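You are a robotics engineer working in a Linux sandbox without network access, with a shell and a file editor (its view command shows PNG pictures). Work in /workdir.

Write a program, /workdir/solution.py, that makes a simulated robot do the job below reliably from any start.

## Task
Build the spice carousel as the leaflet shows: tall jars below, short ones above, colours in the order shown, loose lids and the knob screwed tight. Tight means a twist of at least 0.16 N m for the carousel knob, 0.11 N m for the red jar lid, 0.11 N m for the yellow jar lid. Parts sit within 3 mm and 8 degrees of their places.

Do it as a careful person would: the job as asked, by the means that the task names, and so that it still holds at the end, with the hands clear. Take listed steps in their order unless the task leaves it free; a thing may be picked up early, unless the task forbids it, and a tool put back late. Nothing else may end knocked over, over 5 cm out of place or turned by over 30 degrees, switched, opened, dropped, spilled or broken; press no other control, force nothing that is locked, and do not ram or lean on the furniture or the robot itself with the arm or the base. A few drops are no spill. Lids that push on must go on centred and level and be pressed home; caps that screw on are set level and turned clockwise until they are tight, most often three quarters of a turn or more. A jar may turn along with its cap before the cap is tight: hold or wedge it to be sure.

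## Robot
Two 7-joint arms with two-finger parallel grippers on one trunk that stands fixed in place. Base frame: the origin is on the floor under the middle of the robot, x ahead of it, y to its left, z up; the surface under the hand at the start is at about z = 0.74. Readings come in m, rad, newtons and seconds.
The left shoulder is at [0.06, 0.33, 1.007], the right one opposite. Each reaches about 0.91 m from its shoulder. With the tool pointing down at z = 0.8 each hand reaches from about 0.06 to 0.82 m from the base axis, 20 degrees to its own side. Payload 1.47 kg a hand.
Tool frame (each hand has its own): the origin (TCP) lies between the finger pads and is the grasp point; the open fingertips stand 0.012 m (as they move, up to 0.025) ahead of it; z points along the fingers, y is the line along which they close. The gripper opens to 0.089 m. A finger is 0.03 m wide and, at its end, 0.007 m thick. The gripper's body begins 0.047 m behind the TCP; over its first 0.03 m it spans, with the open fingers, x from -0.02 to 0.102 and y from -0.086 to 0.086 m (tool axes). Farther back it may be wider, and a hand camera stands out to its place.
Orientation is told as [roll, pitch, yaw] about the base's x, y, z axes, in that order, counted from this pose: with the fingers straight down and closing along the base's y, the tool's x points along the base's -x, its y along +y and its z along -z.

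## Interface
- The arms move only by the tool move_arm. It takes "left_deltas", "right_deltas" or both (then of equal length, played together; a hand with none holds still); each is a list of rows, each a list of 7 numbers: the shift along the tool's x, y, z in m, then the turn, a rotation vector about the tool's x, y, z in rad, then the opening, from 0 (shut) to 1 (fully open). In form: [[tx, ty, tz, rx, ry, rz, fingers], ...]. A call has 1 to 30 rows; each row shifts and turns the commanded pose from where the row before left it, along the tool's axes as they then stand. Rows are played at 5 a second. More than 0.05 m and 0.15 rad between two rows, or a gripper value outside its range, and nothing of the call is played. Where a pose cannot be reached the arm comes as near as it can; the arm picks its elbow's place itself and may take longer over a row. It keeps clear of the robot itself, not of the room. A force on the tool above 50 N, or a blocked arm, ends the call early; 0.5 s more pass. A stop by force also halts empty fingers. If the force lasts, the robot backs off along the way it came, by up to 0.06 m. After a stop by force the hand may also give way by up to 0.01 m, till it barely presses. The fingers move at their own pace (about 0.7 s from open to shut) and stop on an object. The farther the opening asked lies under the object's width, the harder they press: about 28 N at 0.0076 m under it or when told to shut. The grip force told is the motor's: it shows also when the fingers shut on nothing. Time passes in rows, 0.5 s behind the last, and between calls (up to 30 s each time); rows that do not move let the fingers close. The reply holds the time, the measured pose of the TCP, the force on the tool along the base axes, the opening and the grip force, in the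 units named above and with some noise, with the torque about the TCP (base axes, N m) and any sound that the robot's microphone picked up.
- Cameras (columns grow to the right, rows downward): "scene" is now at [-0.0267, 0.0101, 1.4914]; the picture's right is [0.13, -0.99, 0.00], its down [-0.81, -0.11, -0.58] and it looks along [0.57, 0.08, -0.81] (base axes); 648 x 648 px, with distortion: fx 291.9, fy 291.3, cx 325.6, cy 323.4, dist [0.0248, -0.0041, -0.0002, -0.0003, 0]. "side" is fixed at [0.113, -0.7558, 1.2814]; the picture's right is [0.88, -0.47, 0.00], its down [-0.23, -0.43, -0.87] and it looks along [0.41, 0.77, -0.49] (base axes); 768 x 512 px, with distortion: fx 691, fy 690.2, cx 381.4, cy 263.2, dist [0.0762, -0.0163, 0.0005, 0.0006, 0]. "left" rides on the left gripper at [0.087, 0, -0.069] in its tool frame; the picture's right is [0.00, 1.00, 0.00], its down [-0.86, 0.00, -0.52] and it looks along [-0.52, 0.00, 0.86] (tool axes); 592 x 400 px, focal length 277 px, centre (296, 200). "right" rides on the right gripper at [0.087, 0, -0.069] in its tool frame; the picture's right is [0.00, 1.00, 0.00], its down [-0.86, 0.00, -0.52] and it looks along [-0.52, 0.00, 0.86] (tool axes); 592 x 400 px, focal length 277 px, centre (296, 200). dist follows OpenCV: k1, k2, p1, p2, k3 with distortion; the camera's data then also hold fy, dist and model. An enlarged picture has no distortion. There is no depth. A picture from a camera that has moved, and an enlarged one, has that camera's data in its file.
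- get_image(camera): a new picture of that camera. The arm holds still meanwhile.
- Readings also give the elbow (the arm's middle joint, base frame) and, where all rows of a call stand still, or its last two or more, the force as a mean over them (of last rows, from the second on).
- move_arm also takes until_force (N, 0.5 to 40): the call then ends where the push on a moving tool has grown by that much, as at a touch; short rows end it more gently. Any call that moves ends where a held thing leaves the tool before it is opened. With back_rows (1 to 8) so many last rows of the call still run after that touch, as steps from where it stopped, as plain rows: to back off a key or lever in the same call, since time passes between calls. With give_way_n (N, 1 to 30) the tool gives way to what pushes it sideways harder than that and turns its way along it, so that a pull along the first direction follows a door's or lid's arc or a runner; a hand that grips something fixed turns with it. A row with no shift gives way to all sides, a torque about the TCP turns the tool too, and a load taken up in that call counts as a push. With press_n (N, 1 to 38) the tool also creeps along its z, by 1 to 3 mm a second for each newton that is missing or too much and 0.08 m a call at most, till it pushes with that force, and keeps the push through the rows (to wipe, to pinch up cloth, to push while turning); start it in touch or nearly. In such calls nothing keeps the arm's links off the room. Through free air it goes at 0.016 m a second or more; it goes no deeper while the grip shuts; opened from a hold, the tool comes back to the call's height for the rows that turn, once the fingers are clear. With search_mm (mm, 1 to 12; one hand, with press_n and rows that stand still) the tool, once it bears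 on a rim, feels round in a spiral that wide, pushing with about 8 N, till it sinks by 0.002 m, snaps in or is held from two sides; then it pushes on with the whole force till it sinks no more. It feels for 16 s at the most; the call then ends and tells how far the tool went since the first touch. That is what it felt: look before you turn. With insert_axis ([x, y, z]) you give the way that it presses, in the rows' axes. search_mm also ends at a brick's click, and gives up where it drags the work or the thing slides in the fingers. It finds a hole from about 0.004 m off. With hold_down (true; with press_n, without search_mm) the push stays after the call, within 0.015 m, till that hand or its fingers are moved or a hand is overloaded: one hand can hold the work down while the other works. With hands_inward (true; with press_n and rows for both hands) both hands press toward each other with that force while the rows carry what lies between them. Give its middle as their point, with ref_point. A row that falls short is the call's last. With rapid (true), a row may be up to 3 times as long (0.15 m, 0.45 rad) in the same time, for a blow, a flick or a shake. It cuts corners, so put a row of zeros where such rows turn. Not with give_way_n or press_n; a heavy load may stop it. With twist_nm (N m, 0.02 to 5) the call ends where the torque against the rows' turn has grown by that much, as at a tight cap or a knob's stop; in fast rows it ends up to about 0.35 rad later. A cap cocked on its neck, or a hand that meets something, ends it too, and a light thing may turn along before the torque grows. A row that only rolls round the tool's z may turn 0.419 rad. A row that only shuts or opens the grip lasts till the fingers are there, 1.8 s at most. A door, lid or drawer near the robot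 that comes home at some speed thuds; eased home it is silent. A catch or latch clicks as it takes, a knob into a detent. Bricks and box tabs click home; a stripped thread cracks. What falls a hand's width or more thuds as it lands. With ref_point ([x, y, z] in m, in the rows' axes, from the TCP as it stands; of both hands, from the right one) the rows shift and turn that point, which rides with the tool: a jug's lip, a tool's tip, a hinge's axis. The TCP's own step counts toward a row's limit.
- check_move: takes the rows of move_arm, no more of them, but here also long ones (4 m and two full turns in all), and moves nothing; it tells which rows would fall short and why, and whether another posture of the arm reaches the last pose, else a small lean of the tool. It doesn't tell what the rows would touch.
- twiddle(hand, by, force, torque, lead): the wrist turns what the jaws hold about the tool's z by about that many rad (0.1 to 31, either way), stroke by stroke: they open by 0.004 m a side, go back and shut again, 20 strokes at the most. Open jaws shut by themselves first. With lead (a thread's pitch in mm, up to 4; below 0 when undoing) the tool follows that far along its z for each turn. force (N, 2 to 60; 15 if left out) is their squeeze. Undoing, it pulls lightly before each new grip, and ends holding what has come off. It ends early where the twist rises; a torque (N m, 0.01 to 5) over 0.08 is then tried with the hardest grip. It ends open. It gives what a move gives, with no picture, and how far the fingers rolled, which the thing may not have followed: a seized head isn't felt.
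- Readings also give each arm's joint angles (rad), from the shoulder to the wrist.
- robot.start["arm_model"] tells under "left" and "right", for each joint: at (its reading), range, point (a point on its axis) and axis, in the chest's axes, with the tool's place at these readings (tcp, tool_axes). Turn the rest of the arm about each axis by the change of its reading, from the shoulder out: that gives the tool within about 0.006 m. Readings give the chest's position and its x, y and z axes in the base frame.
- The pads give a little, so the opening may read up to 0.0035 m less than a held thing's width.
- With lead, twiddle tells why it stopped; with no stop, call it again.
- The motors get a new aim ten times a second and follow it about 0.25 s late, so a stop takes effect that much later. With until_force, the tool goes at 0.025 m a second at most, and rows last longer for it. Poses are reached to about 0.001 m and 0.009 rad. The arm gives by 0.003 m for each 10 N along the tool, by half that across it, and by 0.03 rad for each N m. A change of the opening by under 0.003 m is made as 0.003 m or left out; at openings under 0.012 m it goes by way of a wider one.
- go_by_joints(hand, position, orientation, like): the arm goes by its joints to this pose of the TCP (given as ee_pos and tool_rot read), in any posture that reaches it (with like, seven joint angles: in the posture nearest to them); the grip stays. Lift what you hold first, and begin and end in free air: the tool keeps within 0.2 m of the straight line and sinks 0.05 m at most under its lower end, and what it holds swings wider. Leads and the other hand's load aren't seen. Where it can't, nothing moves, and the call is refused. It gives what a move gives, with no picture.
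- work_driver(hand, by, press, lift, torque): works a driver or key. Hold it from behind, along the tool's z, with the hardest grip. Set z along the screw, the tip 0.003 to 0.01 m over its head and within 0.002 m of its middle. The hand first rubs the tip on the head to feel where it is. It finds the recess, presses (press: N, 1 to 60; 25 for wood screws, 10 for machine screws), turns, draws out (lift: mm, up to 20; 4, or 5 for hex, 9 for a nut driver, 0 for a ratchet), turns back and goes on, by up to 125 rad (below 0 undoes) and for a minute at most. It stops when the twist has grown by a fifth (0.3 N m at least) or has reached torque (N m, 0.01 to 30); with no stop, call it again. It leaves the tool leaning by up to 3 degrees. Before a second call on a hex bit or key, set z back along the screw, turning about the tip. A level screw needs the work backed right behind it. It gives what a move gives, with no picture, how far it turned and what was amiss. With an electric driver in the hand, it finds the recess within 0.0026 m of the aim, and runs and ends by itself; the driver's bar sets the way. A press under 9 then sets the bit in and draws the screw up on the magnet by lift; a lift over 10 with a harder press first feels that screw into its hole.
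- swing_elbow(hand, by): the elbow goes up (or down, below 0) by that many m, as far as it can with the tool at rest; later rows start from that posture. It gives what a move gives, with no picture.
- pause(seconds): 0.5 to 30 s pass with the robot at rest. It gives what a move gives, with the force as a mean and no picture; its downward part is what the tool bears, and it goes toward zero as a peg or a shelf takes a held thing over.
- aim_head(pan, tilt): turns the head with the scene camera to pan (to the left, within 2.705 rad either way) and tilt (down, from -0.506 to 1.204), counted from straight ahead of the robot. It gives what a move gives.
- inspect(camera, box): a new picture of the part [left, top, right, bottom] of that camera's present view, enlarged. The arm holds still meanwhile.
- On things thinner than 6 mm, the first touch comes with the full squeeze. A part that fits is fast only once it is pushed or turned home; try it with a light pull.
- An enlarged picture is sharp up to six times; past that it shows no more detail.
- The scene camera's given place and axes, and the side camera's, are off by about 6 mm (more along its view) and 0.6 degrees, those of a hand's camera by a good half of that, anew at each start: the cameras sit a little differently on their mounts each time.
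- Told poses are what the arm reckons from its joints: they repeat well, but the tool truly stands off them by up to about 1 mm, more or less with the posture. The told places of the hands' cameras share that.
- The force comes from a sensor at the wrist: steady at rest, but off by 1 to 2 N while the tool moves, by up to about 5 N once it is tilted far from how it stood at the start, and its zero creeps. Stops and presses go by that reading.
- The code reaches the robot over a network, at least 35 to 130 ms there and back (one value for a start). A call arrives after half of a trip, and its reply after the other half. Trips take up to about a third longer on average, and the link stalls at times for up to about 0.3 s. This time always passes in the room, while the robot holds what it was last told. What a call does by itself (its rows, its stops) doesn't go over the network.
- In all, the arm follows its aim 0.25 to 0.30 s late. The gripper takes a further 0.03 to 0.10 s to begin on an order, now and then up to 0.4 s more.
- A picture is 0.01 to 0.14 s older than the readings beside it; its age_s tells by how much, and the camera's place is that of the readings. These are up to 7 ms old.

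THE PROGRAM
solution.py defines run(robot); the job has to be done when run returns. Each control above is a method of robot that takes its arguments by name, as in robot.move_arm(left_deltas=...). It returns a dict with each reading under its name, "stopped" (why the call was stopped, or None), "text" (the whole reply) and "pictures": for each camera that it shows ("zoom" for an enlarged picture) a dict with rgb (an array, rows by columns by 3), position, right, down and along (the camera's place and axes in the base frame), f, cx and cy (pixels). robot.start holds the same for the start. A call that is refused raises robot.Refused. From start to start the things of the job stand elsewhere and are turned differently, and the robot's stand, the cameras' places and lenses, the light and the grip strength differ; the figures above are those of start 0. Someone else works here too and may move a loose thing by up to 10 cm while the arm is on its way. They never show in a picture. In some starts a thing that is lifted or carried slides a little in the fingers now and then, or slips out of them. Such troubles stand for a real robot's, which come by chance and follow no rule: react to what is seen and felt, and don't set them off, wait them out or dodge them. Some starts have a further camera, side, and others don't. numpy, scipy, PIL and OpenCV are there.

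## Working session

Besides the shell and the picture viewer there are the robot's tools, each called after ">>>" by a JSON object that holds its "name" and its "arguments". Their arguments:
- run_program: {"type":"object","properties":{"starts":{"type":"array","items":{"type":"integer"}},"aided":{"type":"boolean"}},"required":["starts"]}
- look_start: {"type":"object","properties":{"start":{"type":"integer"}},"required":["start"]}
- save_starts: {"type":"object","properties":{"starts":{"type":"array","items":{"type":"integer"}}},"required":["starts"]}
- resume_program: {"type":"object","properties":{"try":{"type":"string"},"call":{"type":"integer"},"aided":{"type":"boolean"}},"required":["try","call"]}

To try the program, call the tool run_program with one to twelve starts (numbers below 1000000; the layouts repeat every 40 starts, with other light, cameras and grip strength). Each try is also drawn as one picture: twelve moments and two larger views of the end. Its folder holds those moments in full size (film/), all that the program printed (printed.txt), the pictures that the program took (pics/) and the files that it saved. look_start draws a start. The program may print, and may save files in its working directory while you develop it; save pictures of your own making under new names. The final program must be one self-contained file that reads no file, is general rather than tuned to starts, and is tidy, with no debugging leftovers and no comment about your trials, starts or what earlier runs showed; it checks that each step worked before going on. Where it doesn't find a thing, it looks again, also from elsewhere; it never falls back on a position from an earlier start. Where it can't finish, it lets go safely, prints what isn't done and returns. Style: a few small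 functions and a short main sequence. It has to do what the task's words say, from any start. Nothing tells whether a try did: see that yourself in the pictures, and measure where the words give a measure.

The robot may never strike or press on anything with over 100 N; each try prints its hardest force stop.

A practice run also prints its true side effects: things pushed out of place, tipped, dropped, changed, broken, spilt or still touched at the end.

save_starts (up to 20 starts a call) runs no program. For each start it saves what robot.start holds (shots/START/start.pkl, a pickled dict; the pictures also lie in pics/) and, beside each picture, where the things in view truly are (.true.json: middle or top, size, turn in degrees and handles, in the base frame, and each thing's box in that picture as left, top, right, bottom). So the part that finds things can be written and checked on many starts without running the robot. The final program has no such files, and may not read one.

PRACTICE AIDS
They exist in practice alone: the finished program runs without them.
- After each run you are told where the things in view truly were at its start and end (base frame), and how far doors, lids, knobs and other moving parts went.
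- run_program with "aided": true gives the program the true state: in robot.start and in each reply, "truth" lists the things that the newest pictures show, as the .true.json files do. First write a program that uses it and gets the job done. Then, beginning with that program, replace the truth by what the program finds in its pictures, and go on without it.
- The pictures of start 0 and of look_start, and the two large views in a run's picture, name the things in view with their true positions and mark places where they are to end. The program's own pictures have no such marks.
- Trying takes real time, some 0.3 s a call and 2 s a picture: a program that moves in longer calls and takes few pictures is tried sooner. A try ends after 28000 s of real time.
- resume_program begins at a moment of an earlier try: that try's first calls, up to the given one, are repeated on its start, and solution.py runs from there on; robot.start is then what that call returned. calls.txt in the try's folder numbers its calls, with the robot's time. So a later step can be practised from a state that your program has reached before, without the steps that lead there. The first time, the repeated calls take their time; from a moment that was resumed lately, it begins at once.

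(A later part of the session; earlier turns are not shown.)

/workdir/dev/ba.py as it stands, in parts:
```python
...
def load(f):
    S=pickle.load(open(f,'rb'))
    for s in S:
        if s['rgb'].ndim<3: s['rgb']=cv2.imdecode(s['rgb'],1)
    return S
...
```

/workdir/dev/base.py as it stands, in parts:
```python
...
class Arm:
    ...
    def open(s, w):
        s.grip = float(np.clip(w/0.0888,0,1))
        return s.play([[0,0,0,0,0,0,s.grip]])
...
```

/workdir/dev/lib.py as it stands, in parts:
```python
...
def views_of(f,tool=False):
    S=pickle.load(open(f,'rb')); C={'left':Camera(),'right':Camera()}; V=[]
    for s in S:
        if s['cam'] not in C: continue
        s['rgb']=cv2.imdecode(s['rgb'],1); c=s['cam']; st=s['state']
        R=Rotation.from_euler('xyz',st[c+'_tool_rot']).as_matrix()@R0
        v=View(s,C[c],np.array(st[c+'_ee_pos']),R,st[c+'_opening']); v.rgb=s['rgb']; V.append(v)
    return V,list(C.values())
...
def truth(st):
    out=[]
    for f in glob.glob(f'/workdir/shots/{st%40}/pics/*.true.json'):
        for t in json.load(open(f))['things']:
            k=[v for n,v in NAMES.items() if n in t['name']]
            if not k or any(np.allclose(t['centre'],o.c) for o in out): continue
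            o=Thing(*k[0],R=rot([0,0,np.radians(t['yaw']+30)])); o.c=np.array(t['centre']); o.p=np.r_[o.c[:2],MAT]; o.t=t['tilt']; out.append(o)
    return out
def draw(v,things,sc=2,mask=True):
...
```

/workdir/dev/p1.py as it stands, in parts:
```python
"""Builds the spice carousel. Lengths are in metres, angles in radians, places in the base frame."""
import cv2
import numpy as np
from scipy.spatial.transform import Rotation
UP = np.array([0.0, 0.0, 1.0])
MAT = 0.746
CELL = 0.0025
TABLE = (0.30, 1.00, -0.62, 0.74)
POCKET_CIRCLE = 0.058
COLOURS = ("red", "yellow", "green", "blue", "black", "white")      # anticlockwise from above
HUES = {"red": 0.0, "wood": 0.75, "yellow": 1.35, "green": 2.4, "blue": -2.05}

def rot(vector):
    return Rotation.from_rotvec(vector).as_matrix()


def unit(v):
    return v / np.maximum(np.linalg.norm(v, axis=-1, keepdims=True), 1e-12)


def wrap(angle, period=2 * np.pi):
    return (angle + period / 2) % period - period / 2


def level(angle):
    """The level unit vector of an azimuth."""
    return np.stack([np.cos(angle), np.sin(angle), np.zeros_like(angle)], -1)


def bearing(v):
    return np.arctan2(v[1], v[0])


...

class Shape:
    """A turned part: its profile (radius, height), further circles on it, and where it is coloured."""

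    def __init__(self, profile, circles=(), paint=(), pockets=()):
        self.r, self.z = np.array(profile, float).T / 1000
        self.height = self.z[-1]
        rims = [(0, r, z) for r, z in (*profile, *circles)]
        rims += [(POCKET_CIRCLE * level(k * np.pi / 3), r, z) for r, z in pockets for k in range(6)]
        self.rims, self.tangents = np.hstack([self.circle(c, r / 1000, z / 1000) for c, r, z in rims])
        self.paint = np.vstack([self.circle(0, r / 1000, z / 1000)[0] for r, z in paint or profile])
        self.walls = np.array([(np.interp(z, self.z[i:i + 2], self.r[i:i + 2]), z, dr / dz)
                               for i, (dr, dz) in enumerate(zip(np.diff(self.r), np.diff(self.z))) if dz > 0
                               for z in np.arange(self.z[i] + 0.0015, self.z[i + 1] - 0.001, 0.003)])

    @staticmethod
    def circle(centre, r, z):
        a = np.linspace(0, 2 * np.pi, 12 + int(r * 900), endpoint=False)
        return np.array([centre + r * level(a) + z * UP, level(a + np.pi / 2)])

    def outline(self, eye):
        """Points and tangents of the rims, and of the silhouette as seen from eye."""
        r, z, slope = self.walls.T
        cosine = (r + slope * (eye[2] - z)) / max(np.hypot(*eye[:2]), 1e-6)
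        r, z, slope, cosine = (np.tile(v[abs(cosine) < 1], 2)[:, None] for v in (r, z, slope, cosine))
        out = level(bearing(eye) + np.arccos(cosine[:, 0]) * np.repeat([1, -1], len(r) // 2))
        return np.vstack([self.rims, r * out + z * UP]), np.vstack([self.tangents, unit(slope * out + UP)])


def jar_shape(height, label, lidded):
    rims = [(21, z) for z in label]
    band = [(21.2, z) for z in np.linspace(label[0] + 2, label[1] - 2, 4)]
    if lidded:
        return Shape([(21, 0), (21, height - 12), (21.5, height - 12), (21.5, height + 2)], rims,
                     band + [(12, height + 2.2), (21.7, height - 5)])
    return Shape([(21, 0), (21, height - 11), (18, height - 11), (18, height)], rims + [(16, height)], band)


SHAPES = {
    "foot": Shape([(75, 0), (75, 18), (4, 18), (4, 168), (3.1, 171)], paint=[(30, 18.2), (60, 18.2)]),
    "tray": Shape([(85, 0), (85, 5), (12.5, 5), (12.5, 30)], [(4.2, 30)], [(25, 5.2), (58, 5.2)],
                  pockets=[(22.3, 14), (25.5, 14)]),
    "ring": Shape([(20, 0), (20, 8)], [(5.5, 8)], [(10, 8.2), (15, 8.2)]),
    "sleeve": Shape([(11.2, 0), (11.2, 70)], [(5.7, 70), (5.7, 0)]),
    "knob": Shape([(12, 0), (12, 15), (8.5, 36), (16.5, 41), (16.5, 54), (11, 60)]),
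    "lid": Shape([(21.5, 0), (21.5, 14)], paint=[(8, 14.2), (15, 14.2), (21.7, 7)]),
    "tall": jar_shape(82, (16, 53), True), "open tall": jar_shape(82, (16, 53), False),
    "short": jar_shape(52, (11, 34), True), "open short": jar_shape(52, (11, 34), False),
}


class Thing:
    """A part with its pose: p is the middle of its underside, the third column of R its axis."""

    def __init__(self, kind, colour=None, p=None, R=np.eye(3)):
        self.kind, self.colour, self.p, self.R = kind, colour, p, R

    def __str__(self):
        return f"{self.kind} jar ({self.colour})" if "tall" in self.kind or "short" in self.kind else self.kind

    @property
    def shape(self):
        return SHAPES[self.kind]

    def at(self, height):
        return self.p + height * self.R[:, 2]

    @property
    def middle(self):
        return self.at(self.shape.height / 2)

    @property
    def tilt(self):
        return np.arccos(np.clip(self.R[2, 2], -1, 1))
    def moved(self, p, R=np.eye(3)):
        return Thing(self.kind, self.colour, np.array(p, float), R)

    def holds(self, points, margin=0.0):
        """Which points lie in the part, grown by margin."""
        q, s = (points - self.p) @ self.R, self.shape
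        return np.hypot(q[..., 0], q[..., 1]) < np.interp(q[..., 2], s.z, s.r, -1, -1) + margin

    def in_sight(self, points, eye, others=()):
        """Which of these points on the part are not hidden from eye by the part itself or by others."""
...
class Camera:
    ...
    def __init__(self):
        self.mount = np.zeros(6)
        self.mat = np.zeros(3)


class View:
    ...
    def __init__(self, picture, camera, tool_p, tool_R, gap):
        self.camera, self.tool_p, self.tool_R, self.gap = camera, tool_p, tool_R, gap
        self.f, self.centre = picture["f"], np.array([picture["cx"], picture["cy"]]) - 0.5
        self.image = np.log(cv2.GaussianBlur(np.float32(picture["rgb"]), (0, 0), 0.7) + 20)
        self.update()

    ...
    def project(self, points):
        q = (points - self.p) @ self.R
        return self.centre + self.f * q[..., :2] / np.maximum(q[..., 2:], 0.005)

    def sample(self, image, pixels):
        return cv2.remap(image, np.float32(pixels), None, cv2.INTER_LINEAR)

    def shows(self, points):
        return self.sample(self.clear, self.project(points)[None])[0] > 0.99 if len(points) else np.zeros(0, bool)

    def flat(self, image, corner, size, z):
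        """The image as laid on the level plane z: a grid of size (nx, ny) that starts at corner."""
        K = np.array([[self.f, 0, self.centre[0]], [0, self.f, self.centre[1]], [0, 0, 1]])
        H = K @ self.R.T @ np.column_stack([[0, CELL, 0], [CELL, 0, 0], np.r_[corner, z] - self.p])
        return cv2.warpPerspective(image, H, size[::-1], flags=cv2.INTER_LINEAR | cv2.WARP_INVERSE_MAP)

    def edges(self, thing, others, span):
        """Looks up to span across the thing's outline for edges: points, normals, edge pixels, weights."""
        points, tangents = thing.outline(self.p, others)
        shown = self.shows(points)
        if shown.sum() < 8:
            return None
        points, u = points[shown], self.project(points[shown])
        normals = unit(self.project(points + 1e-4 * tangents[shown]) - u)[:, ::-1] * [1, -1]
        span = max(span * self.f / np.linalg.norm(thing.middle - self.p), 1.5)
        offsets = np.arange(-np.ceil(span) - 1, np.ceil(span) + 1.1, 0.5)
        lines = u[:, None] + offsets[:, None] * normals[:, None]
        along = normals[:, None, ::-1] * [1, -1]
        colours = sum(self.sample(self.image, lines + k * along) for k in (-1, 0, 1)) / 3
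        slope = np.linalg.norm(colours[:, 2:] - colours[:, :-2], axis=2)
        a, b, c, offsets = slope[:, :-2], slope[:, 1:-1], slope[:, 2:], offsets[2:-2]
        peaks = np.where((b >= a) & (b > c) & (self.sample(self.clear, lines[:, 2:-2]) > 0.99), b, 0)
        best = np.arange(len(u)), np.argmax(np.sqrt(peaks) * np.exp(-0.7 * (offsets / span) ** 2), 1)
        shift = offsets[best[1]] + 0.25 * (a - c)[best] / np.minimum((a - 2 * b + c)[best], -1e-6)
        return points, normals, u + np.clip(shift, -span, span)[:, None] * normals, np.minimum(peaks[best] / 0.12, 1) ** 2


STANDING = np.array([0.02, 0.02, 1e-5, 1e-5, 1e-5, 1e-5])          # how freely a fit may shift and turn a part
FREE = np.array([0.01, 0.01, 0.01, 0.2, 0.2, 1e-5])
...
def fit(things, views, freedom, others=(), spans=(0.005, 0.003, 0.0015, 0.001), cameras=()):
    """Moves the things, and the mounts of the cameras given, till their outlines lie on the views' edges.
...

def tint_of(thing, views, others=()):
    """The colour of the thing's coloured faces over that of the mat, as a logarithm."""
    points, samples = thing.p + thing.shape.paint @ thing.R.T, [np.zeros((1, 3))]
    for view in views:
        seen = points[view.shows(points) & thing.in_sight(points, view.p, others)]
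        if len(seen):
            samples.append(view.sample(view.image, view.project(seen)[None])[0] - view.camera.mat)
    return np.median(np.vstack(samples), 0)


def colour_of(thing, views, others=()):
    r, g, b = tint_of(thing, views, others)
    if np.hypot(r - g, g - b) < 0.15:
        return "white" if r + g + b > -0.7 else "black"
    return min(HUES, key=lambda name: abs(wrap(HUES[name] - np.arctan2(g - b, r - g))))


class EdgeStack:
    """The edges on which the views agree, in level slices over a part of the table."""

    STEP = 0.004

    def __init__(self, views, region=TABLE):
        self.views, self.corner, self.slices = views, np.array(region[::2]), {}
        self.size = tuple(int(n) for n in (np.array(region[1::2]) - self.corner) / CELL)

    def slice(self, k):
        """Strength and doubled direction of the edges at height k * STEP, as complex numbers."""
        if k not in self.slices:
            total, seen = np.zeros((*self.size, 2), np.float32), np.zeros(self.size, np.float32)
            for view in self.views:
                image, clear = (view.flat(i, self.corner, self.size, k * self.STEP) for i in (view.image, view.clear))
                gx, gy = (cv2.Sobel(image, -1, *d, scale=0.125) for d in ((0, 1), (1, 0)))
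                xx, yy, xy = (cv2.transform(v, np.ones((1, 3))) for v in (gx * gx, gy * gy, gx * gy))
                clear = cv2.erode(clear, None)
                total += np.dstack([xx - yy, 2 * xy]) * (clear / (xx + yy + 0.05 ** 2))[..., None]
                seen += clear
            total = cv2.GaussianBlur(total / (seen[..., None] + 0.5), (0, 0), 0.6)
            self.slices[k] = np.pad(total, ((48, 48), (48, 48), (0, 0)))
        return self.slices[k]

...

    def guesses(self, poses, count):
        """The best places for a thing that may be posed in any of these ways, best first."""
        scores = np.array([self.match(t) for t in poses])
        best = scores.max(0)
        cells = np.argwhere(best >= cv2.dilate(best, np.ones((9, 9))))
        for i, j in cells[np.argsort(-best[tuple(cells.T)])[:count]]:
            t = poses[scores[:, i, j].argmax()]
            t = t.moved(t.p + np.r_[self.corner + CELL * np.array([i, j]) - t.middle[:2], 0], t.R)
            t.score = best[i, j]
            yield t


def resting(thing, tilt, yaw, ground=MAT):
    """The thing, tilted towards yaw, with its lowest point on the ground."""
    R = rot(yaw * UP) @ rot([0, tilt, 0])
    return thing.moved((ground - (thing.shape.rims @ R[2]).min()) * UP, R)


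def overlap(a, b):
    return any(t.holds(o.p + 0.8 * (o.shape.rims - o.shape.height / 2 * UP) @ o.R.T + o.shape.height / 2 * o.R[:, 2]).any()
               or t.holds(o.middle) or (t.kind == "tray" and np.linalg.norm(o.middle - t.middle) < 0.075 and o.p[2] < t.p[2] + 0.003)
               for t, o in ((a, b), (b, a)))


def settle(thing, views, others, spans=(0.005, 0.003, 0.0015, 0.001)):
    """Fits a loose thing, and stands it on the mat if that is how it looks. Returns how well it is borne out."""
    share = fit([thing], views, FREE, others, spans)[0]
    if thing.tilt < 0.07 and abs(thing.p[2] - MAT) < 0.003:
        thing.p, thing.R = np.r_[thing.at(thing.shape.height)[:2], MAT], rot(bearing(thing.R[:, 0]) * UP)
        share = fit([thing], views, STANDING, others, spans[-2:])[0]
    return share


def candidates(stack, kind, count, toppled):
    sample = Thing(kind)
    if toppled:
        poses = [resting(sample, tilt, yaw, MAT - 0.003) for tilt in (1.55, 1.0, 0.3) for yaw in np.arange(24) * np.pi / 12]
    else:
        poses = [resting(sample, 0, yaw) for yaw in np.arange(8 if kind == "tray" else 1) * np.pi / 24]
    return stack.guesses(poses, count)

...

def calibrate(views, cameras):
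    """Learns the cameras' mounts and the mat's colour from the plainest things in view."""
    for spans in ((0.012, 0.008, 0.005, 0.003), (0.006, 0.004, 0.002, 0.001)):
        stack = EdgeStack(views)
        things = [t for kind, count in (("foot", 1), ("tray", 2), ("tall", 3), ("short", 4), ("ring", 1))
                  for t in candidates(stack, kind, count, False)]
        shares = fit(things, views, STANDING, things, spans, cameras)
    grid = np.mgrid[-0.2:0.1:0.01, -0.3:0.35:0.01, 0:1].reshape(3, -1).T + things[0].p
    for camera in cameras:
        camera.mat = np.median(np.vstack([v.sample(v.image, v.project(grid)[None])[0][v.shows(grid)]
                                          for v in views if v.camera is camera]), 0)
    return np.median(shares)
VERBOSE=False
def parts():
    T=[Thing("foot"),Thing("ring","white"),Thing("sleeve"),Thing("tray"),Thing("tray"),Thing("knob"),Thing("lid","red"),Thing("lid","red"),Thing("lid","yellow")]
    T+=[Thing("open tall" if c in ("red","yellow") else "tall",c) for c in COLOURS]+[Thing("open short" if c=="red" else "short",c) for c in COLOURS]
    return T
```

```bash
cd /workdir/dev; python3 - <<'E'
s=open('p1.py').read()
a=s.index('class Shape:'); b=s.index('    @staticmethod')
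s=s[:a]+'''class Shape:
    """A turned part, in mm as (radius, height): its profile, the circles on it that show, and its coloured ones."""

    def __init__(self, profile, rims, paint, pockets=()):
        self.r, self.z = np.array(profile, float).T / 1000
        self.height = self.z[-1]
        rims = [(0, *c) for c in rims] + [(POCKET_CIRCLE * level(k * np.pi / 3), *c) for c in pockets for k in range(6)]
        self.rims, self.tangents = np.hstack([self.circle(c, r / 1000, z / 1000) for c, r, z in rims])
        self.paint = np.vstack([self.circle(0, r / 1000, z / 1000)[0] for r, z in paint])
        self.walls = np.array([(np.interp(z, self.z[i:i + 2], self.r[i:i + 2]), z, dr / dz)
                               for i, (dr, dz) in enumerate(zip(np.diff(self.r), np.diff(self.z))) if abs(dr) < 2 * dz
                               for z in np.arange(self.z[i] + 0.0015, self.z[i + 1] - 0.001, 0.003)])
        self.skin = np.vstack([self.circle(0, r, z)[0][::2] for r, z in [*zip(self.r, self.z), *self.walls[1::3, :2]]]
                              + [self.rims[::3], [self.height * UP]])

'''+s[b:]
a=s.index('def jar_shape('); b=s.index('class Thing:')
s=s[:a]+'''def jar_shape(height, label, lidded):
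    rims = [(21, z) for z in label]
    band = [(21.2, z) for z in np.linspace(label[0] + 2, label[1] - 2, 4)]
    if lidded:
        return Shape([(21, 0), (21, height - 12), (21.5, height - 12), (21.5, height + 2)],
                     rims + [(21.5, height - 11.5), (21.5, height + 1.6)], band + [(12, height + 2.2), (21.7, height - 5)])
    return Shape([(21, 0), (21, height - 14), (18, height - 12), (18, height)],
                 rims + [(18, height - 12), (18, height), (15.8, height)], band)


SHAPES = {
    "foot": Shape([(75, 0), (75, 12), (20, 18), (4, 18), (4, 169), (3.1, 171)], [(75, 0), (75, 12), (3.5, 171)], [(50, 16)]),
    "tray": Shape([(85, 0), (85, 5), (12.5, 5), (12.5, 30)], [(85, 0), (85, 5), (12.5, 30), (4.2, 30)], [(25, 5.2)],
                  pockets=[(22.3, 14), (25.5, 14)]),
    "ring": Shape([(20, 0), (20, 8)], [(20, 8), (20, 0), (4.2, 7.5)], [(10, 8.2), (15, 8.2)]),
    "sleeve": Shape([(11.2, 0), (11.2, 70)], [(11.2, 70), (11.2, 0), (4.3, 69), (4.3, 1)], [(11.4, 35), (8, 70.2)]),
    "knob": Shape([(12, 0), (12, 15), (8.5, 36), (16.5, 41), (16.5, 54), (11, 60)],
                  [(12, 0), (16.5, 41), (16.5, 54), (11, 60)], [(12.2, 8), (16.7, 47), (6, 60.2)]),
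    "lid": Shape([(21.5, 0), (21.5, 14)], [(21.5, 0), (21.5, 13.6)], [(8, 14.2), (15, 14.2), (21.7, 7)]),
    "tall": jar_shape(82, (16.5, 52.5), True), "open tall": jar_shape(82, (16.5, 52.5), False),
    "short": jar_shape(52, (11, 34), True), "open short": jar_shape(52, (11, 34), False),
}


'''+s[b:]
s=s.replace('''self.image = np.log(cv2.GaussianBlur(np.float32(picture["rgb"]), (0, 0), 0.7) + 20)''','''self.image = cv2.GaussianBlur(np.float32(picture["rgb"]), (0, 0), 0.7) + 5''')
s=s.replace('''        return points, normals, u + np.clip(shift, -span, span)[:, None] * normals, np.minimum(peaks[best] / 0.12, 1) ** 2''',
'''        contrast = peaks[best] / (colours[:, 3:-3][best].mean(1) + 15)
        return points, normals, u + np.clip(shift, -span, span)[:, None] * normals, np.minimum(contrast / 0.12, 1) ** 2''')
s=s.replace("samples.append(view.sample(view.image, view.project(seen)[None])[0] - view.camera.mat)","samples.append(np.log(view.sample(view.image, view.project(seen)[None])[0] / view.camera.mat))")
s=s.replace("self.mat = np.zeros(3)","self.mat = np.ones(3)")
s=s.replace("gx, gy = (cv2.Sobel(image, -1,","gx, gy = (cv2.Sobel(cv2.log(image + 15), -1,")
a=s.index('    def guesses(self'); b=s.index('def calibrate(')
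s=s[:a]+'''    def guesses(self, poses, count):
        """The best places for a thing that may be posed in any of these ways, best first."""
        scores = np.array([self.match(t) for t in poses])
        best = scores.max(0)
        cells = np.argwhere(best >= cv2.dilate(best, np.ones((7, 7))))
        for i, j in cells[np.argsort(-best[tuple(cells.T)])[:count]]:
            t = poses[scores[:, i, j].argmax()]
            t = t.moved(t.p + np.r_[self.corner + CELL * np.array([i, j]) - t.middle[:2], 0], t.R)
            t.score = best[i, j]
            yield t


def resting(thing, tilt, yaw, ground=MAT):
    """The thing, tilted towards yaw, with its lowest point on the ground."""
    R = rot(yaw * UP) @ rot([0, tilt, 0])
    return thing.moved((ground - (thing.shape.skin @ R[2]).min()) * UP, R)


def postures(kind, toppled):
    if toppled:
        return [resting(Thing(kind), tilt, yaw, MAT - 0.002) for yaw in np.arange(24) * np.pi / 12
                for tilt in ((1.47,) if kind == "knob" else (1.57, 1.0, 0.3))]
    return [resting(Thing(kind), 0, yaw) for yaw in np.arange(8 if kind == "tray" else 1) * np.pi / 24]


def overlap(a, b):
    return any(t.holds(o.middle + 0.8 * (o.skin - o.middle)).any() for t, o in ((a, b), (b, a)))


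def settle(thing, views, others, spans=(0.005, 0.003, 0.0015, 0.001)):
    """Fits a loose thing, standing on the mat unless it plainly doesn't. Returns how well it is borne out."""
    free = thing.moved(thing.p, thing.R)
    share = fit([free], views, FREE, others, spans)[0]
    if free.tilt < 0.3:
        thing.p, thing.R = np.r_[free.at(free.shape.height)[:2], MAT], rot(bearing(free.R[:, 0]) * UP)
        standing = fit([thing], views, STANDING, others, spans[-3:])[0]
        if standing > share - 0.06:
            return standing
    thing.p, thing.R = free.p, free.R
    return share


def variants(guess):
    """A toppled thing's outline also fits roughly when shifted along itself or turned end for end."""
    for R in (guess.R, rot(np.pi * UP) @ guess.R) if guess.tilt > 0.5 else ():
        for shift in (-0.012, 0, 0.012):
            yield guess.moved(guess.middle + (shift - guess.shape.height / 2) * R[:, 2], R)


def search(wanted, views, known, least, region=TABLE):
    """Gives the wanted things their places, standing or toppled. Returns those that weren't found."""
    stack, wanted, known = EdgeStack(views, region), list(wanted), list(known)
    for kinds, toppled in ((("foot", "tray"), False), (set(SHAPES) - {"knob"}, False), (SHAPES, True), (("knob",), False)):
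        found = []
        for kind in {t.kind for t in wanted} & set(kinds):
            colours = [t.colour for t in wanted if t.kind == kind]
            guesses = (g for g in stack.guesses(postures(kind, toppled), 200)
                       if not any(overlap(g, t) for t in known) and colour_of(g, views, known) in colours)
            for guess in islice(guesses, len(colours) + 2):
                found += [(settle(g, views, known), g) for g in [*variants(guess)] or [guess]]
        for share, guess in sorted(found, key=lambda f: -f[0]):
            colour = colour_of(guess, views, known)
            match = [t for t in wanted if (t.kind, t.colour) == (guess.kind, colour)]
            ok = match and share > least and not any(overlap(guess, t) for t in known)
            if VERBOSE and (toppled or ok): print(guess.kind, guess.middle, round(guess.tilt, 2), round(share, 2), colour, tint_of(guess, views, known), bool(ok))
            if ok:
                match[0].p, match[0].R = guess.p, guess.R
                match[0].share = share
                wanted.remove(match[0])
                known.append(match[0])
    return wanted


'''+s[b:]
s=s.replace("for t in candidates(stack, kind, count, False)]","for t in stack.guesses(postures(kind, False), count)]")
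s=s.replace("import cv2\n","from itertools import islice\n\nimport cv2\n")
s=s.replace('''    @property
    def tilt(self):''','''    @property
    def skin(self):
        return self.p + self.shape.skin @ self.R.T

    @property
    def tilt(self):''')
s=s.replace('Thing("foot"),Thing("ring","white"),Thing("sleeve"),Thing("tray"),Thing("tray"),Thing("knob")','Thing("foot","wood"),Thing("ring","white"),Thing("sleeve","white"),Thing("tray","wood"),Thing("tray","wood"),Thing("knob","wood")')
s=s.replace("< 0.15:\n        return \"white\"","< 0.17:\n        return \"white\"")
open('p1.py','w').write(s)
E
cat > t.py <<'E'
from lib import *
import p1
p1.VERBOSE=len(sys.argv)==2
for st in map(int,sys.argv[1:]):
    V,C=views_of(f'../runs/028_start{st}/survey.pkl'); TT=truth(st)
    t0=time.time(); q=calibrate(V,C); T=parts(); miss=search(T,V,[],0.55*q)
    T=[t for t in T if t not in miss]
    print(st,round(time.time()-t0,1),'q',round(q,2),'missing',[str(t) for t in miss],'low',[(str(t),round(float(t.share/q),2)) for t in sorted(T,key=lambda t:t.share)[:3]])
    for t in T:
        o=[o for o in TT if o.kind==t.kind and o.colour in (t.colour,None,'wood')]
        if o:
            o=min(o,key=lambda o:np.linalg.norm(o.c-t.middle)); d=(t.middle-o.c)*1000
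            if abs(d).max()>1.8 or t.tilt>0.01 or o.t>1: print('   ',t,t.middle,d.round(1),round(np.degrees(t.tilt),1),o.t,round(t.share/q,2))
        elif t.tilt>0.01 or t.kind=='knob': print('   ',t,t.middle,round(np.degrees(t.tilt),1),round(t.share/q,2),tint_of(t,V,T))
    pickle.dump(T,open(f'lay{st}.pkl','wb'))
E
(python3 t.py 0 3 4 13 14 24 > o1.txt &  python3 t.py 29 31 33 34 36 > o2.txt; wait); cat o1.txt o2.txt
```

```text
Traceback (most recent call last):
  File "/workdir/dev/t.py", line 6, in <module>
    t0=time.time(); q=calibrate(V,C); T=parts(); miss=search(T,V,[],0.55*q)
                      ~~~~~~~~~^^^^^
  File "/workdir/dev/p1.py", line 419, in calibrate
    shares = fit(things, views, STANDING, things, spans, cameras)
  File "/workdir/dev/p1.py", line 259, in fit
    if (e := v.edges(t, others, span))]
             ~~~~~~~^^^^^^^^^^^^^^^^^
  File "/workdir/dev/p1.py", line 241, in edges
    contrast = peaks[best] / (colours[:, 3:-3][best].mean(1) + 15)
                              ~~~~~~~~~~~~~~~~^^^^^^
IndexError: index 27 is out of bounds for axis 1 with size 27
Traceback (most recent call last):
  File "/workdir/dev/t.py", line 6, in <module>
    t0=time.time(); q=calibrate(V,C); T=parts(); miss=search(T,V,[],0.55*q)
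                      ~~~~~~~~~^^^^^
  File "/workdir/dev/p1.py", line 419, in calibrate
    shares = fit(things, views, STANDING, things, spans, cameras)
  File "/workdir/dev/p1.py", line 259, in fit
    if (e := v.edges(t, others, span))]
             ~~~~~~~^^^^^^^^^^^^^^^^^
  File "/workdir/dev/p1.py", line 241, in edges
    contrast = peaks[best] / (colours[:, 3:-3][best].mean(1) + 15)
                              ~~~~~~~~~~~~~~~~^^^^^^
IndexError: index 32 is out of bounds for axis 1 with size 31
```

```bash
cd /workdir/dev; sed -i 's/colours\[:, 3:-3\]\[best\]/colours[:, 2:-2][best]/' p1.py; export OMP_NUM_THREADS=1; (python3 t.py 0 3 4 13 14 24 > o1.txt &  python3 t.py 29 31 33 34 36 > o2.txt; wait); cat o1.txt o2.txt
```

```text
0 16.7 q 0.77 missing ['tall jar (blue)'] low [('short jar (white)', 0.81), ('short jar (yellow)', 0.83), ('sleeve', 0.84)]
    knob [0.493 0.038 0.761] 82.7 1.01 [-0.548 -0.817 -1.01 ]
3 17.3 q 0.81 missing [] low [('tall jar (white)', 0.68), ('knob', 0.83), ('sleeve', 0.84)]
    knob [0.359 0.049 0.761] 82.3 0.83 [-0.533 -0.789 -0.965]
    tall jar (white) [0.766 0.002 0.762] [ 333.8 -539.4  -16.5] 89.1 61 0.68
    short jar (blue) [ 0.488 -0.401  0.77 ] [-0.1 -1.1 -0.9] 10.6 12 0.93
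4 12.4 q 0.69 missing [] low [('open short jar (red)', 0.74), ('sleeve', 0.83), ('foot', 0.88)]
    tray [ 0.729 -0.245  0.761] [-2.1  0.5  0. ] 0.0 0 0.93
    knob [ 0.572 -0.158  0.761] 83.7 0.95 [-0.56  -0.733 -0.831]
    open short jar (red) [ 0.609 -0.476  0.771] [-1.8  0.6  0.6] 13.9 15 0.74
    short jar (blue) [ 0.637 -0.382  0.773] [-2.2  0.9 -0. ] 0.0 0 0.9
13 34.6 q 0.79 missing ['tray'] low [('foot', 0.9), ('sleeve', 0.91), ('short jar (yellow)', 0.94)]
    knob [0.63  0.146 0.761] 83.7 0.97 [-0.499 -0.721 -0.909]
    tall jar (green) [0.582 0.446 0.778] [ 1.  -0.1 -0.9] 58.2 59 1.07
14 12.0 q 0.75 missing [] low [('sleeve', 0.85), ('foot', 0.92), ('short jar (yellow)', 0.97)]
    knob [0.571 0.067 0.776] 0.0 1.08 [-0.546 -0.759 -0.933]
    short jar (blue) [ 0.664 -0.394  0.771] [-0.1 -0.6  0.7] 9.4 10 1.08
24 15.9 q 0.79 missing [] low [('sleeve', 0.8), ('foot', 0.9), ('short jar (yellow)', 0.92)]
    knob [0.548 0.166 0.761] 83.5 1.0 [-0.44  -0.658 -0.78 ]
    tall jar (black) [0.645 0.619 0.761] [ 0.8 -0.2  0.4] 91.0 90 0.99
29 16.6 q 0.8 missing [] low [('short jar (blue)', 0.68), ('sleeve', 0.83), ('knob', 0.85)]
    knob [0.441 0.188 0.761] 84.6 0.85 [-0.424 -0.618 -0.732]
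    tall jar (green) [0.567 0.5   0.761] [ 0.  -0.7 -0. ] 90.4 90 1.05
    short jar (blue) [ 0.508 -0.452  0.769] [ 0.  -0.8 -1.8] 4.6 15 0.68
31 17.6 q 0.7 missing ['knob', 'tall jar (black)'] low [('sleeve', 0.72), ('open short jar (red)', 0.74), ('short jar (black)', 0.9)]
    open short jar (red) [ 0.568 -0.37   0.772] [ 0.1 -2.2 -0. ] 0.0 0 0.74
33 18.0 q 0.8 missing ['knob'] low [('short jar (blue)', 0.9), ('tall jar (white)', 0.9), ('sleeve', 0.93)]
    tall jar (black) [0.534 0.539 0.761] [ 0.7 -0.7 -0.3] 90.5 90 1.03
34 16.9 q 0.81 missing [] low [('foot', 0.87), ('knob', 0.89), ('sleeve', 0.92)]
    knob [0.644 0.077 0.761] 83.5 0.89 [-0.544 -0.723 -0.859]
    open tall jar (red) [0.61  0.588 0.76 ] [-0.5 -0.2 -0.5] 90.6 90 1.01
36 16.6 q 0.82 missing [] low [('short jar (white)', 0.66), ('sleeve', 0.89), ('foot', 0.9)]
    knob [ 0.463 -0.006  0.761] 82.9 0.94 [-0.45  -0.669 -0.783]
    tall jar (green) [0.556 0.501 0.779] [ 0.5 -0.1 -0.9] 55.7 56 1.01
```

```bash
cd /workdir/dev; python3 - <<'E'
s=open('p1.py').read()
a=s.index('def tint_of('); b=s.index('class EdgeStack')
s=s[:a]+'''def tint_of(thing, views, others=()):
    """The thing's coloured faces against the mat, in logarithms: red over green, green over blue, brightness."""
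    paint, samples = thing.shape.paint, [np.zeros((1, 3))]
    normals = np.where(paint[:, 2:] > thing.shape.height, UP, unit(paint * [1, 1, 0])) @ thing.R.T
    points = thing.p + paint @ thing.R.T
    for view in views:
        seen = points[view.shows(points) & ((unit(view.p - points) * normals).sum(1) > 0.4)]
        seen = seen[thing.in_sight(seen, view.p, others)]
        if len(seen):
            samples.append(np.log(view.sample(view.image, view.project(seen)[None])[0] / view.camera.mat))
    return np.median(np.vstack(samples) @ [[1, 0, 1 / 3], [-1, 1, 1 / 3], [0, -1, 1 / 3]], 0)


def colour_of(thing, views, others=()):
    x, y, brightness = tint_of(thing, views, others)
    if np.hypot(x, y) < 0.17:
        return "white" if brightness > -0.25 else "black"
    return min(HUES, key=lambda name: abs(wrap(HUES[name] - np.arctan2(y, x))))


'''+s[b:]
s=s.replace("[(50, 16)]","[(50, 171.2)]") if False else s
open('p1.py','w').write(s)
E
cat > t2.py <<'E'
from lib import *
out={}
for st in (0,3,4,13,14,24,29,31,33,34,36):
    V,C=views_of(f'../runs/028_start{st}/survey.pkl'); calibrate(V,C); T=pickle.load(open(f'lay{st}.pkl','rb'))
    if st==14:
        k=[t for t in T if t.kind=='knob'][0]; ims=[]
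        for v in V:
            u=v.project(k.middle).astype(int)
            if v.shows(k.middle[None])[0] and (u>40).all() and (u<[550,360]).all(): ims.append(draw(v,[k],4)[u[1]*4-160:u[1]*4+160,u[0]*4-160:u[0]*4+160])
        cv2.imwrite('a.png',np.hstack(ims[:6]))
    for t in T:
        x,y,b=tint_of(t,V,T); out.setdefault((t.kind,t.colour),[]).append([np.hypot(x,y),np.arctan2(y,x),b])
for k,v in sorted(out.items(),key=lambda k:k[0][1]): v=np.array(v); print(k,np.median(v,0).round(2),v.min(0).round(2),v.max(0).round(2))
E
python3 t2.py
```

```text
('tall', 'black') [ 0.04  0.21 -0.91] [ 0.02 -0.81 -1.09] [ 0.08  0.95 -0.58]
('short', 'black') [ 0.04 -0.92 -0.85] [ 0.02 -1.53 -0.99] [ 0.08  1.03 -0.45]
('short', 'blue') [ 0.78 -2.12 -0.36] [ 0.73 -2.14 -0.46] [ 0.9  -2.07 -0.24]
('tall', 'blue') [ 0.7  -2.07 -0.19] [ 0.59 -2.13 -0.3 ] [ 0.83 -2.   -0.07]
('tall', 'green') [ 0.88  2.35 -0.48] [ 0.79  2.32 -0.73] [ 1.02  2.41 -0.25]
('short', 'green') [ 0.87  2.37 -0.56] [ 0.8   2.28 -0.73] [ 0.98  2.42 -0.48]
('lid', 'red') [ 1.08  0.09 -0.41] [ 0.78 -0.05 -0.61] [ 1.24  0.19 -0.17]
('open tall', 'red') [ 0.91  0.14 -0.84] [ 0.76  0.07 -0.95] [ 1.01  0.21 -0.33]
('open short', 'red') [ 0.93  0.13 -0.9 ] [ 0.79  0.09 -1.13] [ 1.17  0.19 -0.72]
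('ring', 'white') [ 0.04 -1.74  0.61] [ 0.02 -2.06  0.54] [ 0.08 -0.75  0.66]
('sleeve', 'white') [ 0.03 -0.12  0.2 ] [ 0.02 -1.9   0.05] [0.09 1.19 0.45]
('tall', 'white') [ 0.03 -1.03  0.44] [ 0.01 -2.33  0.01] [0.12 1.01 0.61]
('short', 'white') [ 0.04 -1.57  0.44] [ 0.02 -2.13  0.32] [0.08 1.4  0.6 ]
('foot', 'wood') [ 0.36  0.6  -0.47] [ 0.32  0.55 -0.58] [ 0.41  0.71 -0.41]
('tray', 'wood') [ 0.5   0.98 -0.37] [ 0.42  0.93 -0.61] [ 0.59  1.03 -0.26]
('knob', 'wood') [ 0.35  0.66 -0.82] [ 0.3   0.55 -1.03] [ 0.39  0.73 -0.73]
('lid', 'yellow') [ 1.62  1.45 -0.12] [ 0.79  1.39 -0.45] [2.07 1.48 0.25]
('open tall', 'yellow') [ 1.34  1.42 -0.62] [ 1.21  1.38 -0.81] [ 1.38  1.43 -0.4 ]
('short', 'yellow') [ 1.64  1.45 -0.34] [ 1.04  1.41 -0.56] [ 1.83  1.47 -0.04]
```

View /workdir/dev/a.png

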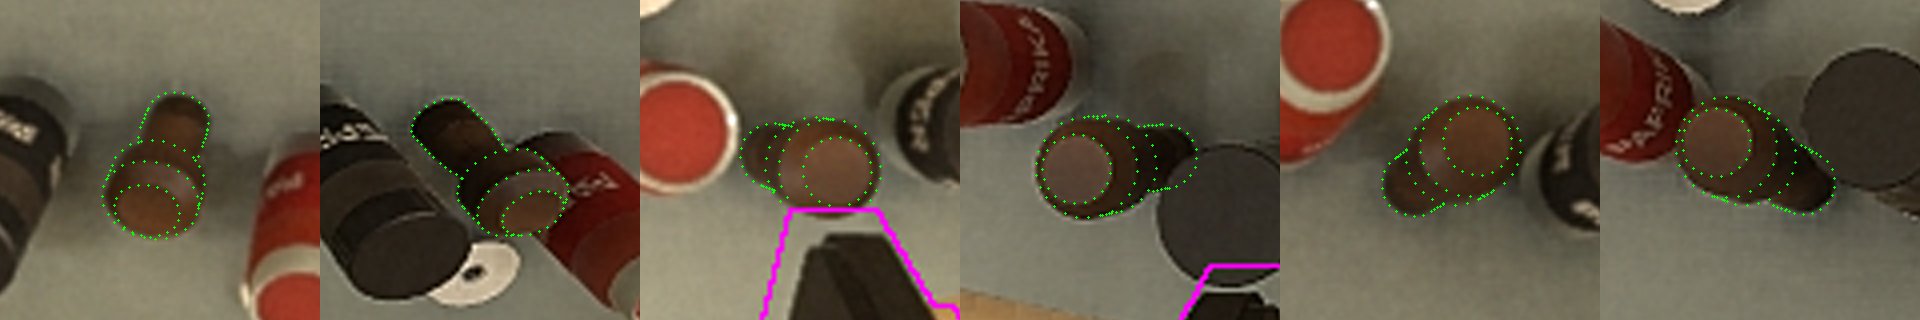

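```bash
cd /workdir/dev; cat > t2.py <<'E'
from lib import *
ims=[]
for st in (0,3,4,13,14,24,29,31,33,34,36):
    V,C=views_of(f'../runs/028_start{st}/survey.pkl'); calibrate(V,C); T=pickle.load(open(f'lay{st}.pkl','rb'))
    f=T[0].p; corner=np.array([f[0]-0.38,f[1]-0.55]); size=(290,480)
    I=np.array([v.flat(v.image/v.camera.mat*120,corner,size,MAT) for v in V]); M=np.array([v.flat(v.clear,corner,size,MAT)>0.99 for v in V])
    I[~M]=np.nan; im=np.nan_to_num(np.nanmedian(I,0)).clip(0,255).astype(np.uint8)[...,::-1].copy()
    for dx in (0.1,0.15,0.2): im[int((0.38+dx)/CELL),::4]=(0,255,0)
    for dy in (-.4,-.3,0,0.1): im[::4,int((0.55+dy)/CELL)]=(0,255,0)
    im=im[::-1,::-1].copy(); cv2.putText(im,str(st),(5,20),0,0.6,(0,255,0),2); ims.append(im)
ims.append(ims[0]*0)
cv2.imwrite('a.png',np.vstack([np.hstack(ims[i:i+4]) for i in range(0,12,4)]))
E
python3 t2.py 2>/dev/null
```

```text
(no output)
```

View /workdir/dev/a.png

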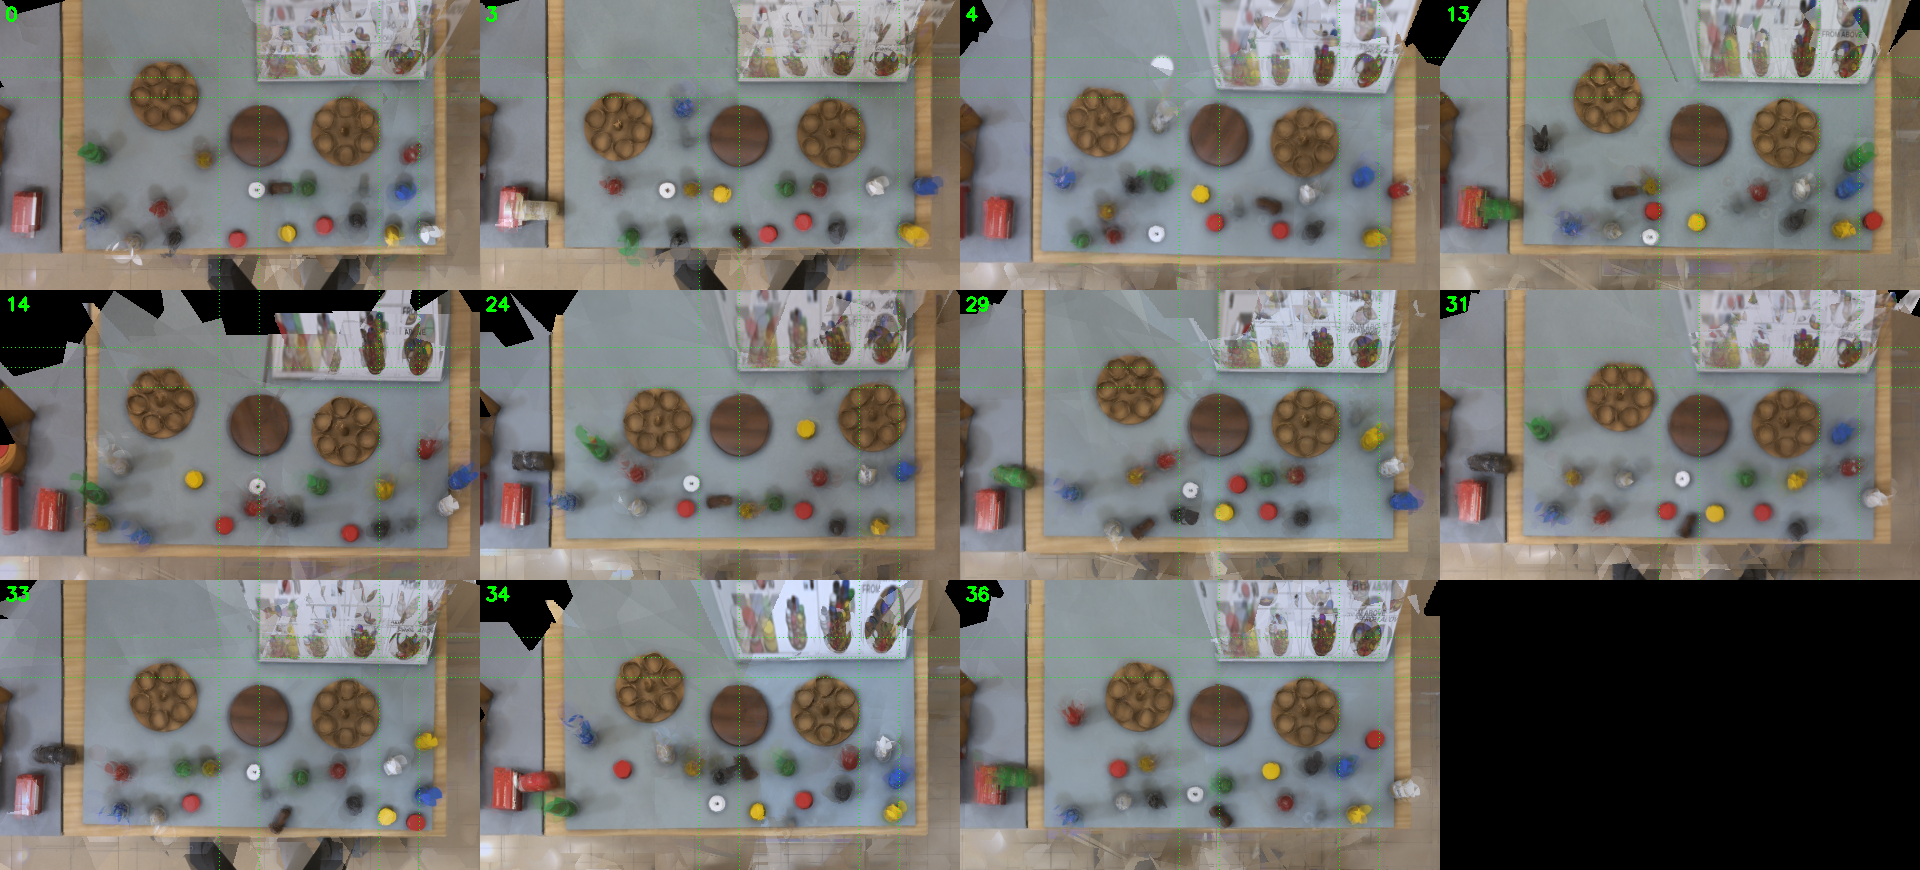

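```bash
cd /workdir/dev; python3 - <<'E'
s=open('p1.py').read()
s=s.replace('"wood": 0.75, "yellow": 1.35','"wood": 0.8, "yellow": 1.55').replace("np.hypot(x, y) < 0.17","np.hypot(x, y) < 0.2").replace("brightness > -0.25","brightness > -0.3")
a=s.index('def search('); b=s.index('def calibrate(')
s=s[:a]+'''def on_leaflet(points, foot):
    """Which points lie in the room that the leaflet takes: it leans back behind the foot and to the right of it."""
    d = points - foot.p
    return (d[..., 0] > 0.11 + 0.15 * d[..., 2]) & (d[..., 1] < 0.05) & (d[..., 2] < 0.28)


def search(wanted, views, known, least, region=TABLE):
    """Gives the wanted things their places, standing or toppled. Returns those that weren't found."""
    stack, wanted, known = EdgeStack(views, region), list(wanted), list(known)

    def taken(guess):
        return any(overlap(guess, t) or t.kind == "foot" and on_leaflet(guess.middle, t) for t in known)

    for kinds, ways in ((("foot", "tray"), [False]), (set(SHAPES) - {"knob"}, [False]), (SHAPES, [False, True])):
        found = []
        for kind, toppled in product({t.kind for t in wanted} & set(kinds), ways):
            colours = [t.colour for t in wanted if t.kind == kind]
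            guesses = (g for g in stack.guesses(postures(kind, toppled), 300)
                       if not taken(g) and colour_of(g, views, known) in colours)
            for guess in islice(guesses, len(colours) + 1 + 3 * toppled):
                found += [(settle(g, views, known), g) for g in [*variants(guess)] or [guess]]
        for share, guess in sorted(found, key=lambda f: -f[0]):
            colour = colour_of(guess, views, known)
            match = [t for t in wanted if (t.kind, t.colour) == (guess.kind, colour)]
            ok = match and share > least * (1.3 if len(ways) == 1 else 1) and not taken(guess)
            if VERBOSE and (len(ways)>1): print(guess.kind, guess.middle, round(guess.tilt, 2), round(share, 2), colour, tint_of(guess, views, known), bool(ok))
            if ok:
                match[0].p, match[0].R = guess.p, guess.R
                match[0].share = share
                wanted.remove(match[0])
                known.append(match[0])
    return wanted


'''+s[b:]
s=s.replace("from itertools import islice","from itertools import islice, product")
open('p1.py','w').write(s)
E
export OMP_NUM_THREADS=1; (python3 t.py 0 3 4 13 14 24 > o1.txt &  python3 t.py 29 31 33 34 36 > o2.txt; wait); cat o1.txt o2.txt
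```

```text
0 11.9 q 0.77 missing [] low [('short jar (white)', 0.81), ('short jar (yellow)', 0.83), ('sleeve', 0.84)]
    knob [0.493 0.038 0.761] 82.7 1.01 [ 0.268  0.182 -0.894]
3 17.0 q 0.81 missing [] low [('tall jar (white)', 0.56), ('knob', 0.83), ('sleeve', 0.84)]
    knob [0.359 0.049 0.761] 82.3 0.83 [ 0.298  0.247 -1.028]
    tall jar (white) [0.431 0.559 0.775] [-0.7 18.3 -2.6] 82.5 61 0.56
    short jar (blue) [ 0.488 -0.401  0.77 ] [-0.1 -1.1 -0.9] 10.6 12 0.93
4 11.3 q 0.69 missing [] low [('open short jar (red)', 0.74), ('sleeve', 0.83), ('foot', 0.88)]
    tray [ 0.729 -0.245  0.761] [-2.1  0.5  0. ] 0.0 0 0.93
    knob [ 0.572 -0.158  0.761] 83.7 0.95 [ 0.255  0.158 -0.792]
    open short jar (red) [ 0.609 -0.476  0.771] [-1.8  0.6  0.6] 13.9 15 0.74
    short jar (blue) [ 0.637 -0.382  0.773] [-2.2  0.9 -0. ] 0.0 0 0.9
13 16.3 q 0.79 missing [] low [('foot', 0.9), ('sleeve', 0.91), ('short jar (yellow)', 0.94)]
    knob [0.63  0.146 0.761] 83.7 0.97 [ 0.277  0.246 -0.905]
    tall jar (green) [0.582 0.446 0.778] [ 1.  -0.1 -0.9] 58.2 59 1.07
14 11.2 q 0.75 missing [] low [('sleeve', 0.85), ('foot', 0.92), ('short jar (yellow)', 0.97)]
    knob [0.571 0.067 0.776] 0.0 1.08 [ 0.287  0.205 -0.734]
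    short jar (blue) [ 0.664 -0.394  0.771] [-0.1 -0.6  0.7] 9.4 10 1.08
24 17.8 q 0.79 missing [] low [('sleeve', 0.8), ('foot', 0.9), ('short jar (yellow)', 0.92)]
    knob [0.548 0.166 0.761] 83.5 1.0 [ 0.283  0.214 -0.807]
    tall jar (black) [0.645 0.619 0.761] [ 0.8 -0.2  0.4] 91.0 90 0.99
29 21.9 q 0.8 missing [] low [('sleeve', 0.83), ('knob', 0.85), ('tall jar (white)', 0.93)]
    knob [0.441 0.188 0.761] 84.6 0.85 [ 0.286  0.23  -0.818]
    tall jar (green) [0.567 0.5   0.761] [ 0.  -0.7 -0. ] 90.4 90 1.05
    short jar (blue) [ 0.508 -0.45   0.771] [0.3 0.7 0.1] 15.4 15 1.07
31 16.9 q 0.7 missing ['tall jar (black)'] low [('sleeve', 0.72), ('open short jar (red)', 0.74), ('knob', 0.83)]
    knob [0.423 0.027 0.762] 83.2 0.83 [ 0.29   0.208 -0.772]
    open short jar (red) [ 0.568 -0.37   0.772] [ 0.1 -2.2 -0. ] 0.0 0 0.74
33 16.1 q 0.8 missing [] low [('tall jar (black)', 0.57), ('short jar (blue)', 0.9), ('tall jar (white)', 0.9)]
    knob [ 0.374 -0.017  0.761] 82.5 1.01 [ 0.251  0.171 -0.693]
    tall jar (black) [0.432 0.669 0.758] [-100.8  128.8   -3.3] 87.5 90 0.57
34 17.3 q 0.81 missing [] low [('foot', 0.87), ('knob', 0.89), ('sleeve', 0.92)]
    knob [0.644 0.077 0.761] 83.5 0.89 [ 0.265  0.205 -0.879]
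    open tall jar (red) [0.61  0.588 0.76 ] [-0.5 -0.2 -0.5] 90.6 90 1.01
36 20.2 q 0.82 missing [] low [('sleeve', 0.89), ('foot', 0.9), ('lid', 0.92)]
    knob [ 0.463 -0.006  0.761] 82.9 0.94 [ 0.234  0.19  -0.749]
    tall jar (green) [0.556 0.501 0.779] [ 0.5 -0.1 -0.9] 55.7 56 1.01
    short jar (white) [ 0.529 -0.447  0.771] 13.4 1.09 [-0.005 -0.034  0.423]
```

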